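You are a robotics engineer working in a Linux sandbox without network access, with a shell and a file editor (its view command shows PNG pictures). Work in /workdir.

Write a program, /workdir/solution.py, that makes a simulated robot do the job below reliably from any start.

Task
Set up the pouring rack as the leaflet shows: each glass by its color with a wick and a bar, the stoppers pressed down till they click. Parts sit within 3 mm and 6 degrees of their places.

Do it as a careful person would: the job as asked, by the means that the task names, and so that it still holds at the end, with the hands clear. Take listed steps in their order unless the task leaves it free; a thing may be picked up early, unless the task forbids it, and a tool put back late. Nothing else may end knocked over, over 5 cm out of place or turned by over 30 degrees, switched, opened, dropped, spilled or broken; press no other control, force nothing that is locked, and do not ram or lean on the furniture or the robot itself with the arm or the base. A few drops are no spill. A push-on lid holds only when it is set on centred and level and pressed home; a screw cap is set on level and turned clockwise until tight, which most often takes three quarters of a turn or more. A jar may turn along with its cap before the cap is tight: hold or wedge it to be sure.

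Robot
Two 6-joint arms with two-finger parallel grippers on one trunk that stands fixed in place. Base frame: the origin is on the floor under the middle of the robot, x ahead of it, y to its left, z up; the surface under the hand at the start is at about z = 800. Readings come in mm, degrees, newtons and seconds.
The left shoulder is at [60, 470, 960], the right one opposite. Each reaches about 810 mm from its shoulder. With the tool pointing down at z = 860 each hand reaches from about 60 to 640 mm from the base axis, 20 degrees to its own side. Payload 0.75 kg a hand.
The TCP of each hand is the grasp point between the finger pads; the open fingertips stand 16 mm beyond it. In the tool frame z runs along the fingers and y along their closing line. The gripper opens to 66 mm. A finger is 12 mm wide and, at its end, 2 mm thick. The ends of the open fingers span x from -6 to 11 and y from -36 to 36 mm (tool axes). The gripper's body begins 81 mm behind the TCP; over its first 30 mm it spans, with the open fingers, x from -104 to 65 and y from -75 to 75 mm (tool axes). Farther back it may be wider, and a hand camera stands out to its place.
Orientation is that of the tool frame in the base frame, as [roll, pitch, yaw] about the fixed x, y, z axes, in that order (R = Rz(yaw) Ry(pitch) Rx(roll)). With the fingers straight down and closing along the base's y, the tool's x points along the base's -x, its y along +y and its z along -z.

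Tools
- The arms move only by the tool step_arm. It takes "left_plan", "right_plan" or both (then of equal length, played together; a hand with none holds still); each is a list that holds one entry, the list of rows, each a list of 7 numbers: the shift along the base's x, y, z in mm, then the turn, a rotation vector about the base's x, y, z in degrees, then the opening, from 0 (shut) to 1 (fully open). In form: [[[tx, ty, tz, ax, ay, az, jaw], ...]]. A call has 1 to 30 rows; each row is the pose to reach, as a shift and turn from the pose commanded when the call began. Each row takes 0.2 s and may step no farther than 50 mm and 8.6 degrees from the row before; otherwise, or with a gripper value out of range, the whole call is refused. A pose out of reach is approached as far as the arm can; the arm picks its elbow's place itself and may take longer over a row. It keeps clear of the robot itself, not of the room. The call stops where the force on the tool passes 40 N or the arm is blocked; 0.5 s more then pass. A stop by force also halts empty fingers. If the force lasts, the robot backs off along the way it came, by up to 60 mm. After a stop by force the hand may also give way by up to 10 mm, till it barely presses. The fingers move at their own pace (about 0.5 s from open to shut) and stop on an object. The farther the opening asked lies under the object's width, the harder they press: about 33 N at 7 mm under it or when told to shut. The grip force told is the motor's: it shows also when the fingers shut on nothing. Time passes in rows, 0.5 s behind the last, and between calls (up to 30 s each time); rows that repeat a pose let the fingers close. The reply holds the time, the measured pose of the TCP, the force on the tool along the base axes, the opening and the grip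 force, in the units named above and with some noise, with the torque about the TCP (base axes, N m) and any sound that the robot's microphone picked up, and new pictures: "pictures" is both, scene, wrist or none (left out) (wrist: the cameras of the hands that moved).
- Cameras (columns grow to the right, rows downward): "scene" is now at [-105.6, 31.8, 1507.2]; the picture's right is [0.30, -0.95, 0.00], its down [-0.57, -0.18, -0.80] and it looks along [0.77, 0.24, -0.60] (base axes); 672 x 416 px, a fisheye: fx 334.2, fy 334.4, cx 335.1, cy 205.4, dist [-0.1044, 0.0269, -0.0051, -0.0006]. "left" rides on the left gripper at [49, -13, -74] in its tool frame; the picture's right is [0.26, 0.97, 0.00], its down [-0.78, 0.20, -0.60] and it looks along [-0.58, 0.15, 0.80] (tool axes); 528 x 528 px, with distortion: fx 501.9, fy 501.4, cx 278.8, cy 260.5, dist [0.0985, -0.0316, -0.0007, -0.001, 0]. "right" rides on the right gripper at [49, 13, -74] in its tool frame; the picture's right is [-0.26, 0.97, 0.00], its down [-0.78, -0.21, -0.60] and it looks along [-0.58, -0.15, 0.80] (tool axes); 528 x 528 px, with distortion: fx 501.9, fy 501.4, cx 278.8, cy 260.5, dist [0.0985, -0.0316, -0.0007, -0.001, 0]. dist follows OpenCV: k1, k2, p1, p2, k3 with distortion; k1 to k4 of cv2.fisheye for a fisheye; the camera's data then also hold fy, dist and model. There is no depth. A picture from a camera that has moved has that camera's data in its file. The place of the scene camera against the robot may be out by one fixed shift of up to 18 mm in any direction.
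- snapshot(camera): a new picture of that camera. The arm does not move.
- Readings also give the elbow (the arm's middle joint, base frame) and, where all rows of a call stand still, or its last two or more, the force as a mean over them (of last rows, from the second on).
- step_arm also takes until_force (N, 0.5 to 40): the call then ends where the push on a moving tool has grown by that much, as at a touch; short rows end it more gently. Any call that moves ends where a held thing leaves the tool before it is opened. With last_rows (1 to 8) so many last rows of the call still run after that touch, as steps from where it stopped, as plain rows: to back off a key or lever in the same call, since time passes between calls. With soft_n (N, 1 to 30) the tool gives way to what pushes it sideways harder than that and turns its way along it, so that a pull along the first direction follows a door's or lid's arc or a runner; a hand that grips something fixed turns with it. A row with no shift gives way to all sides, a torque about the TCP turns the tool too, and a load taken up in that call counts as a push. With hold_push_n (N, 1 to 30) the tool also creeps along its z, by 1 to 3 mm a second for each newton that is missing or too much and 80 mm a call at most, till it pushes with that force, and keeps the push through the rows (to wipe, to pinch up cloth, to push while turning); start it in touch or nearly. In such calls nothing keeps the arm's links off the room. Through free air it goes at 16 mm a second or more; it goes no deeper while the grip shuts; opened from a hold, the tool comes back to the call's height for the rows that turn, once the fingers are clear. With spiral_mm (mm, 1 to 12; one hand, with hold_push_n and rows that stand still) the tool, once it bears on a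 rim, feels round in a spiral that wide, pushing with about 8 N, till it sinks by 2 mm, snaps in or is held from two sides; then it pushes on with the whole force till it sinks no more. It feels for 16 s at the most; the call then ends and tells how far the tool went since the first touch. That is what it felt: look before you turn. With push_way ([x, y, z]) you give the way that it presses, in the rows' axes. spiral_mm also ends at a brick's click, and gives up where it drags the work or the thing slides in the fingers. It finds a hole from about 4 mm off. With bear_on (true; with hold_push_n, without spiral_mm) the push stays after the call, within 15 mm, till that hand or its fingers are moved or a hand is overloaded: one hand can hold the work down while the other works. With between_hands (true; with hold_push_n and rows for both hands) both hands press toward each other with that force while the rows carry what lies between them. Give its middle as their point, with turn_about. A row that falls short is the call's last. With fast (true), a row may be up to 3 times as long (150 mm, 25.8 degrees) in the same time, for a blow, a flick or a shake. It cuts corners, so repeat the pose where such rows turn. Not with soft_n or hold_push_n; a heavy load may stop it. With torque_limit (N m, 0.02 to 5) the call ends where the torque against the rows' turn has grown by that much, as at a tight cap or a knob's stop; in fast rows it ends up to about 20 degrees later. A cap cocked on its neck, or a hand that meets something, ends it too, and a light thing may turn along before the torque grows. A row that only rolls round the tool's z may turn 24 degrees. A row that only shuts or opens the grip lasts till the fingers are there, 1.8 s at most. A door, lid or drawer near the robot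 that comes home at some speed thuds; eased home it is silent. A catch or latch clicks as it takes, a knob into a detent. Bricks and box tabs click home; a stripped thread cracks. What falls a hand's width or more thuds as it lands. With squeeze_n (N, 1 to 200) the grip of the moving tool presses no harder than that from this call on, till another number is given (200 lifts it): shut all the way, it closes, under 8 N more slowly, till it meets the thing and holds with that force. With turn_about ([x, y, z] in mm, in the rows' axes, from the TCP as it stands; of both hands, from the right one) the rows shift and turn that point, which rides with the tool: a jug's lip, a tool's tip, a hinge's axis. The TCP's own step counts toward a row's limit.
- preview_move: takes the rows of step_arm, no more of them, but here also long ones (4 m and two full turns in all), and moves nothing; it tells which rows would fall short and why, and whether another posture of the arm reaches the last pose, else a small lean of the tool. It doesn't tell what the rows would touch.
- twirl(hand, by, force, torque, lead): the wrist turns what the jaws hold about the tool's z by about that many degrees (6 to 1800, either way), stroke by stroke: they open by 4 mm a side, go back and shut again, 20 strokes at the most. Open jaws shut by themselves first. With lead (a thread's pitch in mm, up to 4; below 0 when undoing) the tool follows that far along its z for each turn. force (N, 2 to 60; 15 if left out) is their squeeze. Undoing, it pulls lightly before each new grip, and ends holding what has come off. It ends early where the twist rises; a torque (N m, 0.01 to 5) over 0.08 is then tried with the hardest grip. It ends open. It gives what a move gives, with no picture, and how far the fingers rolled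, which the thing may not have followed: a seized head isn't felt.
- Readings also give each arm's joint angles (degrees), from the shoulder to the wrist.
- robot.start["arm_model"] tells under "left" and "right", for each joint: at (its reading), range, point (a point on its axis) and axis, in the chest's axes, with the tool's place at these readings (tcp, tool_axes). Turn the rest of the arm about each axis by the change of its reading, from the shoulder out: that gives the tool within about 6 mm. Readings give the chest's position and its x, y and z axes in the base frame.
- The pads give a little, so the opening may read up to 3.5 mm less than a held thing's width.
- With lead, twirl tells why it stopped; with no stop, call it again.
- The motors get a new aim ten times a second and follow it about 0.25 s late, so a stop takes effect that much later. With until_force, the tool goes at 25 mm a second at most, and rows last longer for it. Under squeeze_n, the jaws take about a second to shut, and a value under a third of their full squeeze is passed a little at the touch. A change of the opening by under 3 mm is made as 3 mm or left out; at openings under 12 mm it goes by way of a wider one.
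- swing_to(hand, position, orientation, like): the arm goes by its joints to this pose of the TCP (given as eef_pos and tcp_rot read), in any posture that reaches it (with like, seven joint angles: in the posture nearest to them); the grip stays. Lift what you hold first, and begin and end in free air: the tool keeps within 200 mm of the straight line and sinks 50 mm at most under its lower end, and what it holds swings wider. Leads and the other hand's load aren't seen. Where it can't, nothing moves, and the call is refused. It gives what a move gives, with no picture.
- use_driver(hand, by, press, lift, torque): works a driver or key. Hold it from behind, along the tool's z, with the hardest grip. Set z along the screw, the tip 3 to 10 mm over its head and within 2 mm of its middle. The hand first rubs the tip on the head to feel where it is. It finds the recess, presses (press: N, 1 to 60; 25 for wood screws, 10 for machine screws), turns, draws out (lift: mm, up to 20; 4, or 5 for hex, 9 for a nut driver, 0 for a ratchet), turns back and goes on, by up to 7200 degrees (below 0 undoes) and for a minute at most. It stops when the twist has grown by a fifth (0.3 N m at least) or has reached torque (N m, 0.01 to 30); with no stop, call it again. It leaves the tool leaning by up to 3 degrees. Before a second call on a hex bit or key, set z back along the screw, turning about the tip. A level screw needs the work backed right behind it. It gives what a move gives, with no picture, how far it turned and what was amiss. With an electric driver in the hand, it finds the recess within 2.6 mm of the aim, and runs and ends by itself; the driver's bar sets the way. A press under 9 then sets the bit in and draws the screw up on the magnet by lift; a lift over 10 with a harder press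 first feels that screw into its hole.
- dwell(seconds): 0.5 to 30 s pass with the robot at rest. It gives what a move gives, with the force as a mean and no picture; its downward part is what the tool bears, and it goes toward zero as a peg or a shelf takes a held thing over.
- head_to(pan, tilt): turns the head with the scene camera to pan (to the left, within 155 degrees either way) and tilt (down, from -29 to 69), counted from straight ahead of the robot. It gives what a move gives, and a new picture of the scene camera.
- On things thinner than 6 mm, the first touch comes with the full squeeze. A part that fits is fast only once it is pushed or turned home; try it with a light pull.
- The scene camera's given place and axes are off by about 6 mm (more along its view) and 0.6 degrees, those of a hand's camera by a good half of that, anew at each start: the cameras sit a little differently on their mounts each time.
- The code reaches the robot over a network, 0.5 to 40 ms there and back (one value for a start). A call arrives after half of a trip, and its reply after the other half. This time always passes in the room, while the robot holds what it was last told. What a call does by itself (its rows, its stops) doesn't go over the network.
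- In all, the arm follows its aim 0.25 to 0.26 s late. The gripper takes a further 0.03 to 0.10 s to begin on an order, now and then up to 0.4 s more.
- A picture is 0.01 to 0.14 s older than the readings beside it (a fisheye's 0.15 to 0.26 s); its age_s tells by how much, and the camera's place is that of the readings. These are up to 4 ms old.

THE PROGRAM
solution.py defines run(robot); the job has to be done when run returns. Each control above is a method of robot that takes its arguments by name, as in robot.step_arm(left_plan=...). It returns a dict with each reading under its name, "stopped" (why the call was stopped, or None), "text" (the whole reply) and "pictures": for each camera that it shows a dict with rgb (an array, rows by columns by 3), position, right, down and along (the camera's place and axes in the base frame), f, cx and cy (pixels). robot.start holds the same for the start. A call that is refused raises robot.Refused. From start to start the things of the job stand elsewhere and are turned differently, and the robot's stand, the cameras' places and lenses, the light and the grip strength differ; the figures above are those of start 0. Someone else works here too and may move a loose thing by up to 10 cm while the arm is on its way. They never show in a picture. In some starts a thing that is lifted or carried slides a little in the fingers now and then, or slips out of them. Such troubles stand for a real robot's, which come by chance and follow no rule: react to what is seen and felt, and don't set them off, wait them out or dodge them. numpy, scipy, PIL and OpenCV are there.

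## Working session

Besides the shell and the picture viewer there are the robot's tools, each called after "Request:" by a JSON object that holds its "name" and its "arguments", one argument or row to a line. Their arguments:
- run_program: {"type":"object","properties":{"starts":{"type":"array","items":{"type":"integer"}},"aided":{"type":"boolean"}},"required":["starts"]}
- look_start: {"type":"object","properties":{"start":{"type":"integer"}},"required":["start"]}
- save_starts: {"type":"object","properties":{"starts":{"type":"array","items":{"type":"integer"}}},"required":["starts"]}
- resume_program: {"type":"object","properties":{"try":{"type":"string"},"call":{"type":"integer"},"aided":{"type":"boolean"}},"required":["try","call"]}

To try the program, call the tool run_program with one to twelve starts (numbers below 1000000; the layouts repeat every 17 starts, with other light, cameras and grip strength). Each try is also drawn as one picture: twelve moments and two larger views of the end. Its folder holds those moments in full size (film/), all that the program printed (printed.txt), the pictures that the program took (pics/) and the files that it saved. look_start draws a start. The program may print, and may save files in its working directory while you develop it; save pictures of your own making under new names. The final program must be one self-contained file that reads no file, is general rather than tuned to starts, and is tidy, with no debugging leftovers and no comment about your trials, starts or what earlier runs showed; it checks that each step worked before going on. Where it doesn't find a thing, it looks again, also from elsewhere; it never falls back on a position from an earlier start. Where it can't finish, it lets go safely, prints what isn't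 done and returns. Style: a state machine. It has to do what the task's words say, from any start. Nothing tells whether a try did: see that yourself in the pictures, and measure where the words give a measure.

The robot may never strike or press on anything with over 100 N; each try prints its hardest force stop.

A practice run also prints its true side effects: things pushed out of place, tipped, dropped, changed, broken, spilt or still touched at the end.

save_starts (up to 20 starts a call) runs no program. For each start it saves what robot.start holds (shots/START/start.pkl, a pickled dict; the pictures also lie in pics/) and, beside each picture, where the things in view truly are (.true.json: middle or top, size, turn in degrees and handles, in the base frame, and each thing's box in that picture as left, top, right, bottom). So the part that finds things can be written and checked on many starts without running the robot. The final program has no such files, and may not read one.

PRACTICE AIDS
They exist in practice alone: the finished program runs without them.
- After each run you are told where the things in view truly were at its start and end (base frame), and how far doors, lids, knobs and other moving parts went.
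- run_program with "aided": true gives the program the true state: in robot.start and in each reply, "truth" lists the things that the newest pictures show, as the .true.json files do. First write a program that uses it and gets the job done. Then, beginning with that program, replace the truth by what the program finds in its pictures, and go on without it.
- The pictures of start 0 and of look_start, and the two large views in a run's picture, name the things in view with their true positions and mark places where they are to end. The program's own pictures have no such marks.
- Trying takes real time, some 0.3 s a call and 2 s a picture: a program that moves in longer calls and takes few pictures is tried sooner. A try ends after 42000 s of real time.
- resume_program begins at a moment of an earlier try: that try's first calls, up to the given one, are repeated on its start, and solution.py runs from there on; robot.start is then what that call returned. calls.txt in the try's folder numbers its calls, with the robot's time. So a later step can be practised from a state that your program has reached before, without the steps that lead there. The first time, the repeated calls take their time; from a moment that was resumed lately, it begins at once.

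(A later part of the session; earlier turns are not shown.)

```bash
cd /workdir && cat src/00_head.py src/10_geometry.py src/20_shapes.py src/25_parts.py
```

```text
"""Sets up the votive pouring rack as its leaflet shows.

A state machine (class Job, at the end) calibrates both arms on pictures of the rack, finds the
parts, and then takes the leaflet's steps in their order: glasses, wicks, bars, stoppers, marker.
Every part is located by fitting its outline to hand-camera pictures: where it lies, in the
fingers, and again where it was put. Lengths are in mm, angles in degrees, poses are 4 x 4.
"""
import itertools
from functools import lru_cache

import cv2
import numpy as np
from numpy.linalg import inv, norm
from scipy.spatial import ConvexHull
from scipy.spatial.transform import Rotation


# ---------------------------------------------------------------------------------- geometry

X, Y, Z = np.eye(3)


def rot(vector):
    """Rotation matrices of rotation vectors."""
    vector = np.asarray(vector, float)
    matrices = Rotation.from_rotvec(vector.reshape(-1, 3), degrees=True).as_matrix()
    return matrices.reshape(vector.shape[:-1] + (3, 3))


def about(axis, angle):
    return rot(np.multiply.outer(angle, axis))


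def rotvec(R):
    return Rotation.from_matrix(R.reshape(-1, 3, 3)).as_rotvec(degrees=True).reshape(R.shape[:-1])


def pose(p=(0, 0, 0), R=np.eye(3)):
    p = np.asarray(p, float)
    T = np.zeros(np.broadcast_shapes(p.shape[:-1], R.shape[:-2]) + (4, 4))
    T[..., :3, :3], T[..., :3, 3], T[..., 3, 3] = R, p, 1
    return T


def upright(p, yaw=0.0):
    return pose(p, about(Z, yaw))


def twist(x):
    """The pose of a shift x[:3] and a turn x[3:]."""
    return pose(x[..., :3], rot(x[..., 3:]))


def untwist(T):
    return np.concatenate([T[..., :3, 3], rotvec(T[..., :3, :3])], -1)


def shifted(T, by):
    return pose(by) @ T


def apply(T, points):
    """Points (n, 3) in the frames T (..., 4, 4)."""
    return points @ np.swapaxes(T[..., :3, :3], -1, -2) + T[..., None, :3, 3]


def unit(v):
    return v / np.maximum(norm(v, axis=-1, keepdims=True), 1e-9)


def wrap(angle, period=360.0):
    return (angle + period / 2) % period - period / 2


def heading(v):
    return np.degrees(np.arctan2(v[..., 1], v[..., 0]))


def tilt(T):
    return np.degrees(np.arccos(np.clip(T[..., 2, 2], -1, 1)))


def pointing(azimuth, lean):
    """Tool axes with the camera toward `azimuth` and the fingers leaning that way from straight down."""
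    return about(Z, azimuth) @ about(Y, -np.asarray(lean, float)) @ np.diag([1.0, -1.0, -1.0])


def line(start, end, step=12.0, swing=5.0):
    """Poses from start (left out) to end."""
    shift, turn = end[:3, 3] - start[:3, 3], rotvec(end[:3, :3] @ start[:3, :3].T)
    count = int(max(norm(shift) / step, norm(turn) / swing)) + 1
    part = np.arange(1, count + 1)[:, None] / count
    return pose(start[:3, 3] + part * shift, rot(part * turn) @ start[:3, :3])



# ------------------------------------------------------------------------------------ shapes

class Hull:
    """The convex solid round some corners."""

    def __init__(self, corners):
        self.corners = np.array(corners, float)
        self.planes = np.unique(ConvexHull(self.corners).equations.round(6), axis=0)

    def distance(self, points):
        return (points @ self.planes[:, :3].T + self.planes[:, 3]).max(-1)

    def edges(self, spacing):
        touching = abs(self.corners @ self.planes[:, :3].T + self.planes[:, 3]) < 1e-2
        return np.vstack([segment(self.corners[i], self.corners[j], spacing)
                          for i, j in itertools.combinations(range(len(touching)), 2)
                          if (touching[i] & touching[j]).sum() > 1])

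    def flanks(self, spacing, eye=None):
        return np.zeros((0, 6))


class Taper:
    """An upright cylinder or cone, from radius r0 at height z0 to r1 at z1."""

    def __init__(self, z0, r0, z1, r1, at=(0, 0)):
        self.ends = [(np.r_[at, z0], r0), (np.r_[at, z1], r1)]
        self.middle, self.half = np.r_[at, (z0 + z1) / 2], (z1 - z0) / 2
        self.radius, self.slope = (r0 + r1) / 2, (r1 - r0) / (z1 - z0)

    def distance(self, points):
        x, y, z = np.moveaxis(points - self.middle, -1, 0)
        side = (np.hypot(x, y) - self.radius - self.slope * z) / np.hypot(1, self.slope)
        return np.maximum(side, abs(z) - self.half)

    def edges(self, spacing):
        return np.vstack([ring(centre, radius, spacing) for centre, radius in self.ends])

    def flanks(self, spacing, eye=None):
        """Lines up its side: all round, or the two that bound it as seen from `eye`."""
        if eye is None:
            angles = np.linspace(0, 360, max(3, int(6.3 * self.radius / spacing)), endpoint=False)
        else:
            eye = eye - self.middle
            cosine = (self.radius + self.slope * eye[2]) / max(norm(eye[:2]), 1e-6)
            if abs(cosine) > 0.95:
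                return np.zeros((0, 6))
            angles = heading(eye) + np.degrees(np.arccos(cosine)) * np.array([-1, 1])
        return np.vstack([segment(*(centre + radius * out for centre, radius in self.ends), spacing)
                          for out in about(Z, angles)[..., 0]])


def block(xs, ys, zs):
    return Hull(list(itertools.product(xs, ys, zs)))


def segment(a, b, spacing):
    """Rows of a point and the direction of the edge that it lies on."""
    count = max(2, int(norm(b - a) / spacing))
    return np.c_[a + (np.arange(count)[:, None] + 0.5) / count * (b - a), np.tile(unit(b - a), (count, 1))]


def ring(centre, radius, spacing):
    axes = about(Z, np.linspace(0, 360, max(10, int(6.3 * radius / spacing)), endpoint=False))
    return np.c_[centre + radius * axes[..., 0], axes[..., 1]]


class Shape:
    """Solids less holes, with painted marks; its origin is the middle of its underside."""

    def __init__(self, solids, holes=(), marks=(), spacing=2.0):
        self.solids, self.holes, self.spacing = solids, holes, spacing
        edges = np.vstack([piece.edges(spacing) for piece in (*solids, *holes)])
        across = unit(np.cross(edges[:, 3:], [0.36, 0.48, 0.8]))
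        turns = rot(np.multiply.outer(np.arange(0, 360, 10), edges[:, 3:]))
        filled = (self.distance(edges[:, :3] + 0.3 * (turns @ across[..., None])[..., 0]) < 0).mean(0)
        self.creases = np.vstack([edges[(filled > 0.1) & (filled < 0.44)], *marks])
        self.skin = np.vstack([lines(max(spacing, 6))[:, :3] for solid in solids
                               for lines in (solid.edges, solid.flanks)])
        self.centre = (self.skin.min(0) + self.skin.max(0)) / 2
        self.size = norm(self.skin - self.centre, axis=1).max()

    def distance(self, points):
        """At least so far the points are from it; below zero inside."""
        d = np.min([solid.distance(points) for solid in self.solids], 0)
        for hole in self.holes:
            d = np.maximum(d, -hole.distance(points))
        return d

    def hides(self, points, eye, margin):
        """Whether the line from each point to the eye comes nearer to it than `margin`."""
        ways, length = unit(eye - points), norm(eye - points, axis=1)
        along = ((self.centre - points) * ways).sum(1)
        open_ = np.flatnonzero(norm(points + along[:, None] * ways - self.centre, axis=1) < self.size + margin)
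        gone, hidden = np.maximum(along - self.size - margin, 0.3), np.zeros(len(points), bool)
        end = np.minimum(along + self.size + margin, length - 25)
        while len(open_ := open_[gone[open_] < end[open_]]):
            d = self.distance(points[open_] + gone[open_, None] * ways[open_]) - margin
            hidden[open_] = d < 0
            gone[open_] += np.maximum(d, np.minimum(0.3 + 0.2 * gone[open_], 2.0))
            open_ = open_[d >= 0]
        return hidden

    def outline(self, eye):
        """The edges that are seen from `eye`."""
        flanks = np.vstack([solid.flanks(self.spacing, eye) for solid in self.solids])
        edges = np.vstack([self.creases, flanks[abs(self.distance(flanks[:, :3])) < 0.1]])
        endways = abs((unit(eye - edges[:, :3]) * edges[:, 3:]).sum(1)) > 0.985
        return edges[~endways & ~self.hides(edges[:, :3], eye, -0.12)]


TABLE, MAT = 800.0, 808.0
RACK_TOP, RACK_FLOOR = 28.0, 16.0
SEATS = {"teal": (48, -48), "pink": (48, 48), "purple": (-48, -48), "yellow": (-48, 48)}
DOTS = {"teal": (17, -79), "pink": (17, 79), "purple": (-79, -79), "yellow": (-79, 79)}

RACK = Shape([block((-95, 95), (-95, 95), (0, RACK_TOP))],
             [Taper(RACK_FLOOR, 24.8, RACK_TOP, 24.8, at) for at in SEATS.values()]
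             + [Taper(RACK_FLOOR, 5.4, RACK_TOP, 5.4)],
             [ring(np.r_[at, RACK_TOP], 8, 2.5) for at in DOTS.values()], spacing=4)
GLASS = Shape([Taper(1.7, 24, 65, 25)], [Taper(7, 21, 65, 21.9)], spacing=2.5)
WICK = Shape([Taper(0, 10, 0.6, 10), Taper(0.6, 1.9, 5.7, 1.9), Taper(5.7, 1.3, 94, 1.3), Taper(94, 1.3, 99, 0.5)],
             spacing=1.5)
BAR = Shape([block((-34, 34), (-5.5, 5.5), (5.5, 12)), block((-34, -27), (-5.5, 5.5), (0, 6)),
             block((27, 34), (-5.5, 5.5), (0, 6)), Taper(5.5, 8, 12, 8)], [Taper(5.5, 2, 12, 2)], spacing=1.3)
STOPPER = Shape([Taper(0, 8, 10.5, 8), Taper(10.5, 8, 15, 5)], [Taper(0, 1.5, 15, 1.5)], spacing=0.8)
MARKER = Shape([Taper(0, 5, 77, 5), block((-16.8, 16.8), (-5.9, 5.9), (75.7, 98.8))], spacing=1.8)
HOLDER = Shape([block((-15, 15), (-15, 15), (0, 12))], [Taper(1, 6, 12, 6)])
LEAFLET = Shape([Hull([(x + back, y, z) for x, z in ((0, 5), (148.5, 262)) for y in (-210, 210) for back in (0, 1)])],
                spacing=12)


@lru_cache(maxsize=None)
def fingers(opening):
    """The fingers in the tool frame, at an opening in whole mm."""
    blade = [(x, y, 16.5) for x in (-3.5, 6.5) for y in (0, 2)] + \
            [(x, y, -47) for x in (-16, 23.5) for y in (0, 23)] + [(x, 0, -66) for x in (-19, 12)]
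    root = [(x, y, z) for x, z in ((-16, -45), (18, -37), (25, -41), (28, -47), (25, -56), (20, -81), (-22, -81))
            for y in (7, 30)]
    return Shape([Hull(np.add(corners, [0, opening / 2, 0]) * [1, side, 1])
                  for corners in (blade, root) for side in (-1, 1)], spacing=8)
```

```bash
cd /workdir && cat src/30_vision.py src/40_arm.py
```

```text
# ------------------------------------------------------------------------------------ vision

def camera_pose(picture):
    u, _, vt = np.linalg.svd(np.c_[picture["right"], picture["down"], picture["along"]])
    return pose(picture["position"], u @ vt)


def sample(image, pixels):
    """The image at pixels (rows, columns, 2)."""
    return cv2.remap(image, pixels.astype(np.float32), None, cv2.INTER_LINEAR, borderMode=cv2.BORDER_REPLICATE)


class View:
    """A picture, the pose of its camera, and the shapes (with poses) that rode in front of it."""

    def __init__(self, picture, camera, riders=()):
        self.pose, self.riders = camera, list(riders)
        self.rgb = cv2.GaussianBlur(picture["rgb"].astype(np.float32), (0, 0), 0.7)
        self.shade = np.log(self.rgb + 25)
        self.light = cv2.GaussianBlur(self.rgb.mean(-1), (0, 0), 5) + 25
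        self.grain = max(float(np.median(norm(self.shade[2:] - self.shade[:-2], axis=-1))), 0.015)
        self.focal = np.array([picture["f"], picture["fy"]])
        self.middle = np.array([picture["cx"], picture["cy"]])
        self.dist, self.fisheye = np.array(picture["dist"]), picture["model"] == "fisheye"

    def project(self, points):
        x, y, z = np.moveaxis((points - self.pose[:3, 3]) @ self.pose[:3, :3], -1, 0)
        x, y, k = x / np.maximum(z, 1), y / np.maximum(z, 1), self.dist
        r2 = x * x + y * y + 1e-12
        if self.fisheye:
            angle = np.arctan(r2 ** 0.5)
            scale = angle * np.polyval([*k[::-1], 1], angle ** 2) / r2 ** 0.5
            return np.stack([x * scale, y * scale], -1) * self.focal + self.middle
        scale = np.polyval([k[4], k[1], k[0], 1], np.minimum(r2, 1.5))
        bent = [x * scale + 2 * k[2] * x * y + k[3] * (r2 + 2 * x * x),
                y * scale + 2 * k[3] * x * y + k[2] * (r2 + 2 * y * y)]
        return np.stack(bent, -1) * self.focal + self.middle

    def shows(self, points, things=()):
        """Which points are in the picture and not hidden by the riders or the things."""
        pixels = self.project(points)
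        shown = ((pixels > 4) & (pixels < np.array(self.rgb.shape[1::-1]) - 5)).all(-1)
        for group, margin in ((self.riders, 0.6), (things, -0.2)):
            for shape, T in group:
                eye = apply(inv(T), self.pose[None, :3, 3])[0]
                shown[shown] = ~shape.hides(apply(inv(T), points[shown]), eye, margin)
        return shown

    def outline(self, shape, T, things):
        edges = shape.outline(apply(inv(T), self.pose[None, :3, 3])[0])
        return edges[self.shows(apply(T, edges[:, :3]), things)]

    def profiles(self, edges, T, offsets):
        """The contrast across each edge at offsets (px) from it, and how far it moves as T is twisted."""
        pixels = self.project(apply(T, edges[:, :3]))
        along = unit(self.project(apply(T, edges[:, :3] + 0.05 * edges[:, 3:])) - pixels)
        across = np.c_[along[:, 1], -along[:, 0]]
        moved = self.project(apply(T @ twist(0.01 * np.eye(6)), edges[:, :3])) - pixels
        grid = pixels[:, None] + offsets[:, None] * across[:, None]
        steps = [sample(self.rgb, grid + (aside * along + across)[:, None])
                 - sample(self.rgb, grid + (aside * along - across)[:, None]) for aside in (-2, 0, 2)]
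        contrast = norm(np.mean(steps, 0), axis=-1) - 0.7 * norm(np.std(steps, 0), axis=-1)
        noise = 3 * self.grain * sample(self.light, pixels[:, None])
        return np.maximum(contrast, 0) / noise, (moved * across).sum(-1).T / 0.01


class Fit:
    """The pose at which a shape's edges match those in some views.

    `spread` is how far the guess may be off, along and about its own axes. `matched` is the share
    of the visible edges that were found, `count` their number.
    """

    def __init__(self, shape, guess, spread, views, things=()):
        self.pose, self.views, self.spread = guess, views, np.maximum(spread, 1e-3)
        self.guess, self.matched, self.count = guess, 0.0, 0
        self.covariance = np.diag(self.spread ** 2)
        for stage in (self.search, self.refine):
            self.edges = [view.outline(shape, self.pose, things) for view in views]
            if sum(map(len, self.edges)) < 10:
                return
            stage()

    def profiles(self, offsets, every=1):
        pairs = [view.profiles(edges[::every], self.pose, offsets)
                 for view, edges in zip(self.views, self.edges) if len(edges)]
        return (np.vstack(column) for column in zip(*pairs))

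    def search(self):
        """Narrows a cloud of trial poses down on the best match."""
        draws = np.random.default_rng(0).normal(size=(3000, 6))
        cloud, offsets = np.diag(self.spread ** 2) * 1.7, np.arange(-50.0, 51)
        for _ in range(6):
            contrast, slopes = self.profiles(offsets, sum(map(len, self.edges)) // 200 + 1)
            trials = draws @ np.linalg.cholesky(cloud).T
            shifts = trials @ slopes.T
            blur = np.clip(shifts.std() / 6, 0.7, 4)
            reward = cv2.GaussianBlur(contrast ** 2 / (1 + contrast ** 2), (0, 1), blur)
            scores = reward[np.arange(len(reward)), np.clip(np.rint(shifts) + 50, 0, 100).astype(int)].mean(1)
            strayed = (((untwist(inv(self.guess) @ self.pose) + trials) / self.spread) ** 2).sum(1)
            best = trials[np.argsort(np.log(scores + 1e-6) - 0.008 * strayed)[-30:]]
            self.pose = self.pose @ twist(best[-8:].mean(0))
            cloud = np.cov(best.T) + 0.1 * cloud

    def refine(self):
        offsets = np.arange(-5, 5.1, 0.5)
        for window in (2.5, 2.0, 1.5, 1.5):
            contrast, slopes = self.profiles(offsets)
            before, peak, after = contrast[:, :-2], contrast[:, 1:-1], contrast[:, 2:]
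            weighted = np.sqrt(peak) * (peak >= np.maximum(before, after)) * np.exp(-0.5 * (offsets[1:-1] / window) ** 2)
            pick = np.arange(len(peak)), weighted.argmax(1)
            before, peak, after = before[pick], peak[pick], after[pick]
            found = offsets[1:-1][pick[1]] + 0.25 * np.clip((before - after) / (before - 2 * peak + after - 1e-6), -1, 1)
            trust = peak ** 2 / (1 + peak ** 2) * (weighted[pick] > 0)
            strayed, step = untwist(inv(self.guess) @ self.pose), np.zeros(6)
            for _ in range(5):
                misses = found - slopes @ step
                weights = trust / (1 + (misses / (0.4 * window)) ** 2) ** 2
                self.covariance = inv(slopes.T * weights @ slopes + np.diag(self.spread ** -2))
                step = self.covariance @ (slopes.T @ (weights * found) - strayed * self.spread ** -2)
            self.pose = self.pose @ twist(step)
        hits = (abs(misses) < 1.2) & (trust > 0.35)
        self.matched, self.count = hits.mean(), int(hits.sum())


def scan(view, shape, height, levels, centre, reach, yaws=(0,), step=1.5, count=1):
    """Upright poses, best first, at which the shape's edges at `height` match the view.

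    The search covers a square that reaches so far from `centre`, with the shape standing on each of the levels.
    """
    face = shape.creases[abs(shape.creases[:, 2] - height) < 0.1]
    rim = int(abs(face[:, :2]).max() * 1.42 / step) + 2
    cells = int(reach / step)
    offsets = np.arange(-cells - rim, cells + rim + 1) * step
    ground = np.stack(np.meshgrid(centre[0] + offsets, centre[1] + offsets, 0.0, indexing="ij"), -1)[:, :, 0]
    trials, scores = list(itertools.product(levels, yaws)), []
    for level in levels:
        pixels = view.project(ground + (level + height) * Z)
        flat = sample(view.shade, pixels)
        slope = (cv2.Sobel(flat, cv2.CV_32F, 0, 1) + 1j * cv2.Sobel(flat, cv2.CV_32F, 1, 0)) / 4
        field = (slope ** 2).sum(-1) / ((abs(slope) ** 2).sum(-1) + (4 * view.grain) ** 2)
        field *= ((pixels > 3) & (pixels < np.array(view.rgb.shape[1::-1]) - 4)).all(-1)
        field = cv2.GaussianBlur(np.dstack([field.real, field.imag]).astype(np.float32), (0, 0), 0.6)
        for yaw in yaws:
            R = about(Z, yaw)
            i, j, _ = np.rint(face[:, :3] @ R.T / step + rim).astype(int).T
            doubled = 2 * np.radians(heading(face[:, 3:] @ R.T) + 90)
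            stencil = np.zeros((2 * rim + 1, 2 * rim + 1, 2), np.float32)
            np.add.at(stencil, (i, j), np.c_[np.cos(doubled), np.sin(doubled)] / len(face))
            scores.append(cv2.matchTemplate(field, stencil, cv2.TM_CCORR))
    best, which, poses = np.max(scores, 0), np.argmax(scores, 0), []
    for _ in range(count):
        i, j = np.unravel_index(best.argmax(), best.shape)
        level, yaw = trials[which[i, j]]
        poses.append((best[i, j], upright(ground[i + rim, j + rim] + level * Z, yaw)))
        cv2.circle(best, (int(j), int(i)), int(0.5 * rim), -1.0, -1)
    return poses

# -------------------------------------------------------------------------------------- arms

FULL_OPENING = 66.0


class Kinematics:
    """An arm as its motors read it. With all joints at zero it points straight up."""

    def __init__(self, model, chest):
        points = np.array(model["point"]) + chest
        self.shoulder = points[1]
        upper = points[3] - points[1]
        self.upper = norm(upper)
        self.crank = np.degrees(np.arctan2(norm(upper[:2]), upper[2])) - model["at"][1]
        self.fore = norm(points[5] - points[3])
        self.hand = norm(np.array(model["tcp"]) + chest - points[5])

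    def frames(self, q):
        """Joint axes, elbow, wrist and tool pose."""
        waist = about(Z, q[..., 0])
        fore = waist @ about(Y, q[..., 1] + q[..., 2])
        rolled = fore @ about(Z, q[..., 3])
        tool = rolled @ about(Y, q[..., 4]) @ about(Z, q[..., 5])
        elbow = self.shoulder + self.upper * (waist @ about(Y, q[..., 1] + self.crank))[..., 2]
        wrist = elbow + self.fore * fore[..., 2]
        axes = np.stack([waist[..., 2], waist[..., 1], waist[..., 1],
                         fore[..., 2], rolled[..., 1], tool[..., 2]], -2)
        return axes, elbow, wrist, pose(wrist + self.hand * tool[..., 2], tool)

    def forward(self, q):
        return self.frames(q)[3]

    def inverse(self, T):
        """Joints for tool poses; beyond its reach the arm comes out stretched."""
        d = T[..., :3, 3] - self.hand * T[..., :3, 2] - self.shoulder
        out, up = norm(d[..., :2], axis=-1), d[..., 2]
        cosine = (out ** 2 + up ** 2 - self.upper ** 2 - self.fore ** 2) / (2 * self.upper * self.fore)
        bend = np.arccos(np.clip(cosine, -1, 1))
        raised = np.arctan2(out, up) - np.arctan2(self.fore * np.sin(bend), self.upper + self.fore * np.cos(bend))
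        waist, shoulder, elbow = heading(d), np.degrees(raised) - self.crank, np.degrees(bend) + self.crank
        M = np.swapaxes(about(Z, waist) @ about(Y, shoulder + elbow), -1, -2) @ T[..., :3, :3]
        return np.stack([waist, shoulder, elbow, heading(M[..., :2, 2]), tilt(M),
                         np.degrees(np.arctan2(M[..., 2, 1], -M[..., 2, 0]))], -1)

    def gravity(self, q):
        """Rough torques (N m) of the arm's weight about its joints."""
        axes, elbow, wrist, tool = self.frames(q)
        masses = [(1, 0.8, 0.3 * self.shoulder + 0.7 * elbow), (2, 0.63, 0.45 * elbow + 0.55 * wrist),
                  (5, 0.72, apply(tool, np.array([[-12.0, 0, -115]]))[..., 0, :])]
        pivots = [self.shoulder, self.shoulder, elbow, wrist, wrist, wrist]
        torques = np.zeros(q.shape)
        for last, mass, centre in masses:
            for j in range(1, last + 1):
                moment = np.cross(centre - pivots[j], -9.81e-3 * mass * Z)
                torques[..., j] += (axes[..., j, :] * moment).sum(-1)
        return torques


class Calibration:
    """Where the tool and its camera truly are, learnt from pictures of the rack.

    The parameters are the arm's stand (6), joint offsets (6), give per N m (6) and camera mount (6).
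    """

    SPREAD = np.array([12, 12, 3, .3, .3, 1.5, .1, 2, 2, 2, 2, 2,
                       .01, .15, .2, .5, .5, .01, 3, 3, 3, .35, .35, .35])
    UNEXPLAINED = np.diag([.2, .2, .2, .05, .05, .05]) ** 2

    def __init__(self, kinematics, mount):
        self.kin, self.nominal_mount = kinematics, mount
        self.params = np.zeros(24)
        self.sightings = []

    def stand(self, params):
        return pose(self.kin.shoulder) @ twist(params[..., :6]) @ pose(-self.kin.shoulder)

    def flex(self, q, params):
        return params[..., 6:12] + params[..., 12:18] * self.kin.gravity(q)

    def tool(self, q, params=None):
        params = self.params if params is None else params
        return self.stand(params) @ self.kin.forward(q + self.flex(q, params))

    def mount(self, params=None):
        return self.nominal_mount @ twist((self.params if params is None else params)[..., 18:])

    def joints(self, T):
        """The readings at which the tool truly is at T."""
        q = self.kin.inverse(inv(self.stand(self.params)) @ T)
        return q - self.flex(q - self.params[6:12], self.params)

    def add(self, q, known, seen, covariance):
        """Learns from a thing at a known pose that the camera saw at `seen` (camera axes) at the readings q."""
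        self.sightings.append((q, known, inv(seen), inv(np.linalg.cholesky(covariance + self.UNEXPLAINED))))
        q, known, unseen, weight = (np.array(column) for column in zip(*self.sightings))
        for _ in range(3):
            trials = (self.params + np.vstack([np.zeros(24), 1e-3 * np.eye(24)]))[:, None]
            errors = untwist(unseen @ inv(self.tool(q, trials) @ self.mount(trials)) @ known)
            errors = np.einsum("nij,tnj->tni", weight, errors)
            misfit = (errors[0] ** 2).sum(-1, keepdims=True)
            errors *= (1 + misfit / max(25, 4 * np.median(misfit))) ** -0.5
            slope = (errors[1:] - errors[0]).reshape(24, -1) / 1e-3
            normal = slope @ slope.T + np.diag(self.SPREAD ** -2)
            self.params = self.params - np.linalg.solve(
                normal, slope @ errors[0].ravel() + self.params * self.SPREAD ** -2)


class Trouble(Exception):
    """A step did not go as planned."""


class Arm:
    """Moves one arm to true poses, making up for its sag and for most of the friction in its joints."""

    SAG = np.array([0, 0.16, 0.2, 0.4, 0.4, 0])
    FRICTION = np.array([0.12, 0.05, 0.3, 0.15, 0.15, 0.25])
    FRICTION_PER_LOAD = np.array([0, 0.09, 0, 0, 0, 0])

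    def __init__(self, robot, side):
        self.robot, self.side = robot, side
        model, chest = robot.start["arm_model"][side], np.array(robot.start["chest position"])
        tool = pose(model["tcp"] + chest, Rotation.from_matrix(np.transpose(model["tool_axes"])).as_matrix())
        self.kin = Kinematics(model, chest)
        self.cal = Calibration(self.kin, inv(tool) @ camera_pose(robot.start["pictures"][side]))
        self.play = np.zeros(6)
        self.opening = FULL_OPENING
        self.load = None
        self.read(robot.start)

    def read(self, reply):
        R = Rotation.from_euler("xyz", reply[self.side + "_tcp_rot"], degrees=True).as_matrix()
        self.q = self.kin.inverse(pose(reply[self.side + "_eef_pos"], R))
        self.width = reply[self.side + "_grip_width"]
        self.force = np.array(reply[self.side + "_wrist_force"])

    @property
    def tool(self):
        return self.cal.tool(self.q)

    def aim(self, q):
        """The pose to command for the joints to get to q from the side that they are coming from."""
        torque = self.kin.gravity(q)
        friction = self.FRICTION + self.FRICTION_PER_LOAD * abs(torque)
        return self.kin.forward(q - self.SAG * torque + friction * self.play)

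    def command(self, rows, rest=2, **options):
        rows = [[*map(float, row), self.opening / FULL_OPENING] for row in [*rows, *[rows[-1]] * rest]]
        reply = self.robot.step_arm(**{self.side + "_plan": [rows]}, **options)
        self.read(reply)
        return reply

    def follow(self, path, turning=True):
        """Goes through a list of joint readings; without `turning` by shifts alone, which are more exact."""
        aims, previous = [self.aim(self.q)], self.q
        for q in path:
            self.play = np.clip(self.play + (q - previous) / 0.1, -1, 1)
            aim, previous = self.aim(q), q
            if not turning:
                aim = shifted(aims[0], (aim - aims[0])[:3] @ [0, 0, -self.kin.hand, 1])
            aims.extend(line(aims[-1], aim, 48, 8.3))
        for first in range(0, len(aims) - 1, 20):
            origin, poses = aims[first], np.array(aims[first + 1:first + 21])
            rows = np.c_[poses[:, :3, 3] - origin[:3, 3], rotvec(poses[:, :3, :3] @ origin[:3, :3].T)]
            reply = self.command(rows.round(4), rest=2 * (first + 21 >= len(aims)))
            if reply["stopped"]:
                raise Trouble(f"the {self.side} arm stopped: {reply['stopped']}")

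    def glide(self, T, step=12.0):
        self.follow(self.cal.joints(line(self.tool, T, step)))

    def slide(self, *shifts, step=8.0):
        """Goes straight from one of these shifts from its present place to the next."""
        stops = [shifted(self.tool, shift) for shift in (0 * Z, *shifts)]
        path = np.vstack([line(a, b, step) for a, b in zip(stops, stops[1:])])
        self.follow(self.cal.joints(path) + self.q - self.cal.joints(stops[0]), turning=False)

    def off(self, point, target):
        """The way from a point of the tool frame to a target."""
        return target - apply(self.tool, point[None])[0]

    def run_up(self):
        """A small shift upward and aside from which each main joint comes in as it will go on downward."""
        rates = (self.cal.joints(self.tool + 2 * np.eye(4)[:3, :, None] * np.eye(4)[3]) - self.cal.joints(self.tool))[:, :3] / 2
        sense = -np.sign(rates[2])
        sense[0] = 1
        return 4 * Z - (sense * [0.25, 0.3, 0.4]) @ inv(rates)

    def grip(self, opening, **options):
        self.opening = opening
        self.command([np.zeros(6)], **options)

    def look(self):
        picture = self.robot.snapshot(camera=self.side)["pictures"][self.side]
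        self.q = self.kin.inverse(camera_pose(picture) @ inv(self.cal.nominal_mount))
        return View(picture, self.tool @ self.cal.mount(), [(fingers(round(self.width)), self.tool)])
```

```bash
cd /workdir && cat rec.py expb.py exp.py dv.py build.py
```

```text
import pickle
class Rec:
    """dev: records all replies"""
    def __init__(s,robot):
        s.robot=robot; s.start=robot.start; s.Refused=robot.Refused; s.log=[('start',{},dict(robot.start),'')]; s.tag=''
    def __getattr__(s,name):
        f=getattr(s.robot,name)
        def call(**kw):
            r=f(**kw); s.log.append((name,kw,dict(r),s.tag)); return r
        return call
    def save(s): pickle.dump(s.log,open('log.pkl','wb'))
np.set_printoptions(suppress=True,linewidth=200,precision=2)
def run(robot):
    R=Rec(robot)
    try: go(R)
    finally: R.save()
def jmove(a,T):
    q1=a.cal.joints(T); n=int(max(abs(q1-a.q)/np.array([3.5,3.5,3.5,5,5,6])))+1
    err=norm(a.cal.tool(q1)[:3,3]-T[:3,3])
    if err>2 or abs(q1[5])>172 or q1[4]>122 or abs(q1[3])>170: print('cannot',q1,err); return False
    a.follow(a.q+(q1-a.q)*np.arange(1,n+1)[:,None]/n); return True
def viewpose(a,target,dist,az,lean):
    az+=heading(np.array(target)-a.kin.shoulder)
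    R=pointing(az,lean); ax=R@a.cal.mount()[:3,2]
    return pose(np.array(target)-(dist-90)*ax,R)
def settle(a,point,target,tol=.5,n=3):
    es=[]
    for i in range(n):
        b=a.run_up(); e=a.off(point,target); a.slide(e+4*b,e+b); es.append(a.off(point,target+b))
        a.slide(a.off(point,target+.35*b)); es.append(a.off(point,target+.35*b))
        a.slide(a.off(point,target)); e=a.off(point,target); es.append(e)
        if norm(e[:2])<tol: break
    print('settle',b,*[e.round(1) for e in es])
def descend(a,point,target,n):
    es=[]; p0=apply(a.tool,point[None])[0]
    for i in range(n):
        t=np.r_[target[:2],p0[2]+(target[2]-p0[2])*(i+1)/n]; a.slide(a.off(point,t),step=5); es.append(a.off(point,t))
    print('descend',*[e.round(1) for e in es],'F',a.force)
VIEWS=[(280,180,-10),(240,120,0),(260,90,25),(240,35,35),(200,40,15),(200,-35,35),(260,-90,20),(220,-130,5),(200,180,-25),(220,180,15)]
def calibrate(R,a,rack):
    for k,(d,az,lean) in enumerate(VIEWS):
        T=viewpose(a,rack[:3,3]+[0,0,28],d+20,az,lean)
        if not jmove(a,T): continue
        R.tag='cal'; v=a.look(); g=rack; R.tag=''
        if k<3: sc,g=scan(v,RACK,RACK_TOP,800+np.arange(-30,31,10),rack[:2,3],50,heading(rack[:3,0])+np.arange(-6,7,3),2.5)[0]
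        f=Fit(RACK,g,np.array([4,4,6,2,2,2]),[v]); e=untwist(inv(T)@a.tool)
        if f.matched>.5: a.cal.add(a.q,rack,inv(v.pose)@f.pose,f.covariance)
        print(a.side,k,'%.2f'%f.matched,untwist(inv(rack)@f.pose),'arrive',e)
def snap(R,a,tag):
    R.tag=tag; v=a.look(); R.tag=''; R.log[-1][2]['cam']=v.pose; R.log[-1][2]['tool']=a.tool; R.log[-1][2]['width']=a.width; return v
O=np.zeros(3)
def over(a,T,z=1000):
    if a.tool[2,3]<z-20: a.glide(shifted(a.tool,[0,0,z-a.tool[2,3]]),20)
    assert jmove(a,shifted(T,[0,0,max(0,z-T[2,3])]))
def pick(R,a,shape,P,point,az,lean,opening,name,up=45):
    G=pose(point,pointing(az,lean))@pose([-1.5,0,-8]); 
    a.grip(66); over(a,P@G); a.glide(shifted(P@G,[0,0,up+40]),20); v1=snap(R,a,name)
    f=Fit(shape,P,np.array([3,3,2,.3,.3,3 if shape in(BAR,MARKER) else 0]),[v1]); P=f.pose
    a.glide(shifted(P@G,[0,0,up])); v2=snap(R,a,name)
    f=Fit(shape,P,np.array([2,2,2,.3,.3,2 if shape in(BAR,MARKER) else 0]),[v1,v2]); P=f.pose; print(name,untwist(P),'%.2f'%f.matched)
    a.grip(opening); descend(a,O,(P@G)[:3,3],3); T=a.tool; a.grip(0); a.command([np.zeros(6)],rest=3); print('width',a.width,'moved',untwist(inv(T)@a.tool),'F',a.force)
    H=inv(a.tool)@P; a.slide([0,0,25]); a.glide(shifted(a.tool,[0,0,70])); v=snap(R,a,name+'held')
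    f=Fit(shape,a.tool@H,np.array([1.5,1.5,1.5,2,2,2 if shape in(BAR,MARKER) else 0]),[v]); H2=inv(a.tool)@f.pose
    print('in hand',untwist(inv(H)@H2),'%.2f %d'%(f.matched,f.count),np.sqrt(np.diag(f.covariance)),'w',a.width); return H2,G
def show(R,a,b,H,name):
    over(a,a.tool,1020)
    for lean in (95,120):
        jmove(a,pose([330,-40,1080],pointing(60,lean))); c=apply(a.tool@H,np.array([[0,0,5.]]))[0]
        Rb=pointing(110,-55 if lean==95 else -45); T=pose(c-50*Rb@b.cal.mount()[:3,2],Rb)
        if jmove(b,shifted(T,[0,120,0])): b.glide(T); snap(R,b,name+'under'); b.glide(shifted(T,[0,120,0]))
def go(R):
    tr=R.start['truth']; get=lambda n:[t for t in tr if t['name']==n]
    t=get('pouring rack')[0]; rack=upright([*t['centre'][:2],800],t['yaw']+90)
    l,r=Arm(R,'left'),Arm(R,'right')
    park={'left':pose([230,430,1100],pointing(180,0)),'right':pose([230,-430,1100],pointing(180,0))}
    jmove(l,park['left']); jmove(r,park['right'])
    R.head_to(pan=0,tilt=48)
    calibrate(R,r,rack); jmove(r,park['right']); calibrate(R,l,rack)
    at=lambda t,yaw=0:upright([*t['centre'][:2],t['foot_top_z'][0]],yaw)
    seat=rack@pose([-48,48,16])
    P=at(get('yellow votive glass')[0]); H,G=pick(R,l,GLASS,P,[0,0,48],heading(P[:3,3]-l.kin.shoulder)+180,0,66,'glass',50)
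    goal=seat@upright(O,heading(seat[:3,3]-l.kin.shoulder)-heading(P[:3,3]-l.kin.shoulder)); T=goal@inv(H)
    over(l,T); l.glide(shifted(T,[0,0,50])); snap(R,l,'glassover'); settle(l,H[:3,3],goal[:3,3]+16*Z); snap(R,l,'glassover')
    descend(l,H[:3,3],goal[:3,3]+.5*Z,3); l.grip(66); l.slide(45*Z); v=snap(R,l,'glassput'); f=Fit(GLASS,seat,np.array([2,2,3,1,1,0]),[v],[(RACK,rack)]); print('glass put',untwist(inv(seat)@f.pose),f.matched)
    P=at(min(get('votive wick'),key=lambda t:t['centre'][1])); H,G=pick(R,l,WICK,P,[0,0,88],heading(P[:3,3]-l.kin.shoulder)+180,0,30,'wick',35)
    goal=seat@upright([0,0,6],heading(seat[:3,3]-l.kin.shoulder)-heading(P[:3,3]-l.kin.shoulder)); T=goal@inv(H)
    over(l,T,1020); l.glide(shifted(T,[0,0,80])); snap(R,l,'wickover'); l.glide(shifted(T,[0,0,45])); settle(l,H[:3,3],goal[:3,3]+10*Z); snap(R,l,'wickover')
    descend(l,H[:3,3],goal[:3,3]+2*Z,2); l.grip(30); l.slide(45*Z); l.grip(66); vs=[snap(R,l,'wickput')]
    jmove(l,viewpose(l,seat[:3,3]+70*Z,170,110,0)); vs.append(snap(R,l,'wickput'))
    f=Fit(WICK,goal,np.array([2,2,3,2,2,0]),vs,[(GLASS,seat)]); print('wick put',untwist(inv(seat)@f.pose),f.matched); W=f.pose
    jmove(l,park['left'])
    t=min(get('wick bar'),key=lambda t:abs(t['centre'][1]+239)); P=at(t,wrap(t['yaw'],180))
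    H,G=pick(R,r,BAR,P,[-27,0,9],0,35,26,'bar'); show(R,r,l,H,'bar'); jmove(l,park['left'])
    goal=seat@upright([0,0,59.5],90); T=goal@inv(H); over(r,T); r.glide(shifted(T,[25,0,75])); vs=[snap(R,r,'barover')]
    r.glide(shifted(T,[-20,-15,75])); vs.append(snap(R,r,'barover'))
    f=Fit(BAR,r.tool@H,np.array([1.5,1.5,1.5,2,2,2]),vs[-1:]); print('slip',untwist(inv(r.tool@H)@f.pose)); H=inv(r.tool)@f.pose
    f=Fit(WICK,W,np.array([1.5,1.5,1.5,.3,.3,0]),vs,[(GLASS,seat)]); print('wick by right',untwist(inv(W)@f.pose),f.matched,f.count); W=f.pose
    tip=apply(W,np.array([[0,0,99.]]))[0]; hole=apply(H,np.array([[0,0,5.5]]))[0]
    jmove(l,viewpose(l,tip,140,-130,-45))
    settle(r,hole,tip+3*Z); snap(R,r,'barover'); snap(R,l,'barside')
    descend(r,hole,tip-8*Z,3); snap(R,r,'barin'); snap(R,l,'barside')
    descend(r,hole,np.r_[tip[:2],seat[2,3]+65.5],4); snap(R,l,'barside'); r.grip(26); r.slide(60*Z); r.grip(66); v=snap(R,r,'barput'); snap(R,l,'barside')
    f=Fit(BAR,goal,np.array([2,2,3,2,2,3]),[v]); print('bar put',untwist(inv(goal)@f.pose),f.matched); B=f.pose
    jmove(l,park['left'])
    t=[t for t in get('wick stopper') if t['tilt']<10][0]; P=at(t)
    H,G=pick(R,r,STOPPER,P,[0,0,8],70,35,32,'stopper'); show(R,r,l,H,'stopper'); jmove(l,park['left'])
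    goal=upright(B[:3,3]+12*Z,20); T=goal@inv(H); over(r,T); r.glide(shifted(T,[25,0,70])); vs=[snap(R,r,'stopover')]
    r.glide(shifted(T,[0,-25,70])); vs.append(snap(R,r,'stopover'))
    f=Fit(STOPPER,r.tool@H,np.array([1.5,1.5,1.5,2,2,0]),vs[-1:]); print('slip',untwist(inv(r.tool@H)@f.pose)); H=inv(r.tool)@f.pose
    f=Fit(WICK,W,np.array([1.5,1.5,1.5,.3,.3,0]),vs,[(GLASS,seat),(BAR,B)]); print('wick by right',untwist(inv(W)@f.pose),f.matched,f.count); W=f.pose
    tip=apply(W,np.array([[0,0,99.]]))[0]; hole=H[:3,3]
    jmove(l,viewpose(l,tip,140,-130,-45))
    settle(r,hole,tip+3*Z); snap(R,r,'stopover'); snap(R,l,'stopside')
    descend(r,hole,tip-8*Z,3); snap(R,r,'stopin'); snap(R,l,'stopside')
    descend(r,hole,goal[:3,3],3); snap(R,l,'stopside')
    for i in range(12):
        rep=r.command([[0,0,-3,0,0,0]]); print(i,r.off(hole,goal[:3,3]),r.force,rep['stopped'],{k:v for k,v in rep.items() if 'sound' in k or 'hear' in k})
        if 'click' in rep['text']: print(rep['text'][:900]); break
    snap(R,l,'stopside'); r.command([[0,0,3*i,0,0,0]]); r.grip(32); r.slide(50*Z); snap(R,l,'stopside'); snap(R,r,'stopput')
"""dev drawing helpers"""
import sys; sys.path.insert(0,'/workdir')
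from lib import *
import pickle,time
np.set_printoptions(suppress=True,linewidth=200,precision=2)
def load(run):
    import glob
    return pickle.load(open(glob.glob(f'/workdir/runs/{run}*/log.pkl')[0],'rb'))
def draw(view,items,zoom=1,crop=None,things=(),text=None,flip=False):
    im=np.clip(view.rgb,0,255).astype(np.uint8); o=np.zeros(2)
    if crop is not None:
        c,h=crop; o=np.rint(np.array(c)-h); im=cv2.warpAffine(im,np.float32([[1,0,-o[0]],[0,1,-o[1]]]),(2*h,2*h))
    im=cv2.resize(im,None,fx=zoom,fy=zoom,interpolation=cv2.INTER_CUBIC)
    cols=[(255,0,255),(0,255,0),(0,200,255),(255,255,0)]
    for k,(shape,T) in enumerate(items):
        e=view.outline(shape,T,things) if isinstance(shape,Shape) else shape
        if len(e)==0: continue
        for p in (view.project(apply(T,e[:,:3]))-o+.5)*zoom-.5:
            if abs(p).max()<1e4: cv2.circle(im,(int(p[0]*16),int(p[1]*16)),14,cols[k%4],-1,cv2.LINE_AA,4)
    if flip: im=np.ascontiguousarray(im[::-1,::-1])
    if text: cv2.putText(im,text,(4,14),0,.45,(255,255,0),1,cv2.LINE_AA)
    return im
def sheet(ims,out,cols=3):
    h=max(i.shape[0] for i in ims);w=max(i.shape[1] for i in ims); rows=(len(ims)+cols-1)//cols
    S=np.zeros((rows*h,min(cols,len(ims))*w,3),np.uint8)
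    for k,i in enumerate(ims): S[k//cols*h:k//cols*h+i.shape[0],k%cols*w:k%cols*w+i.shape[1]]=i
    cv2.imwrite(out,S[...,::-1])
"""python3 build.py [extra.py ...]  -> solution.py (src/* + extras); also writes lib.py (src/* only)"""
import glob,sys
src=''.join(open(f).read() for f in sorted(glob.glob('src/*.py'))).rstrip()+'\n'
open('lib.py','w').write(src)
open('solution.py','w').write(src+''.join('\n\n'+open(f).read() for f in sys.argv[1:]))
```

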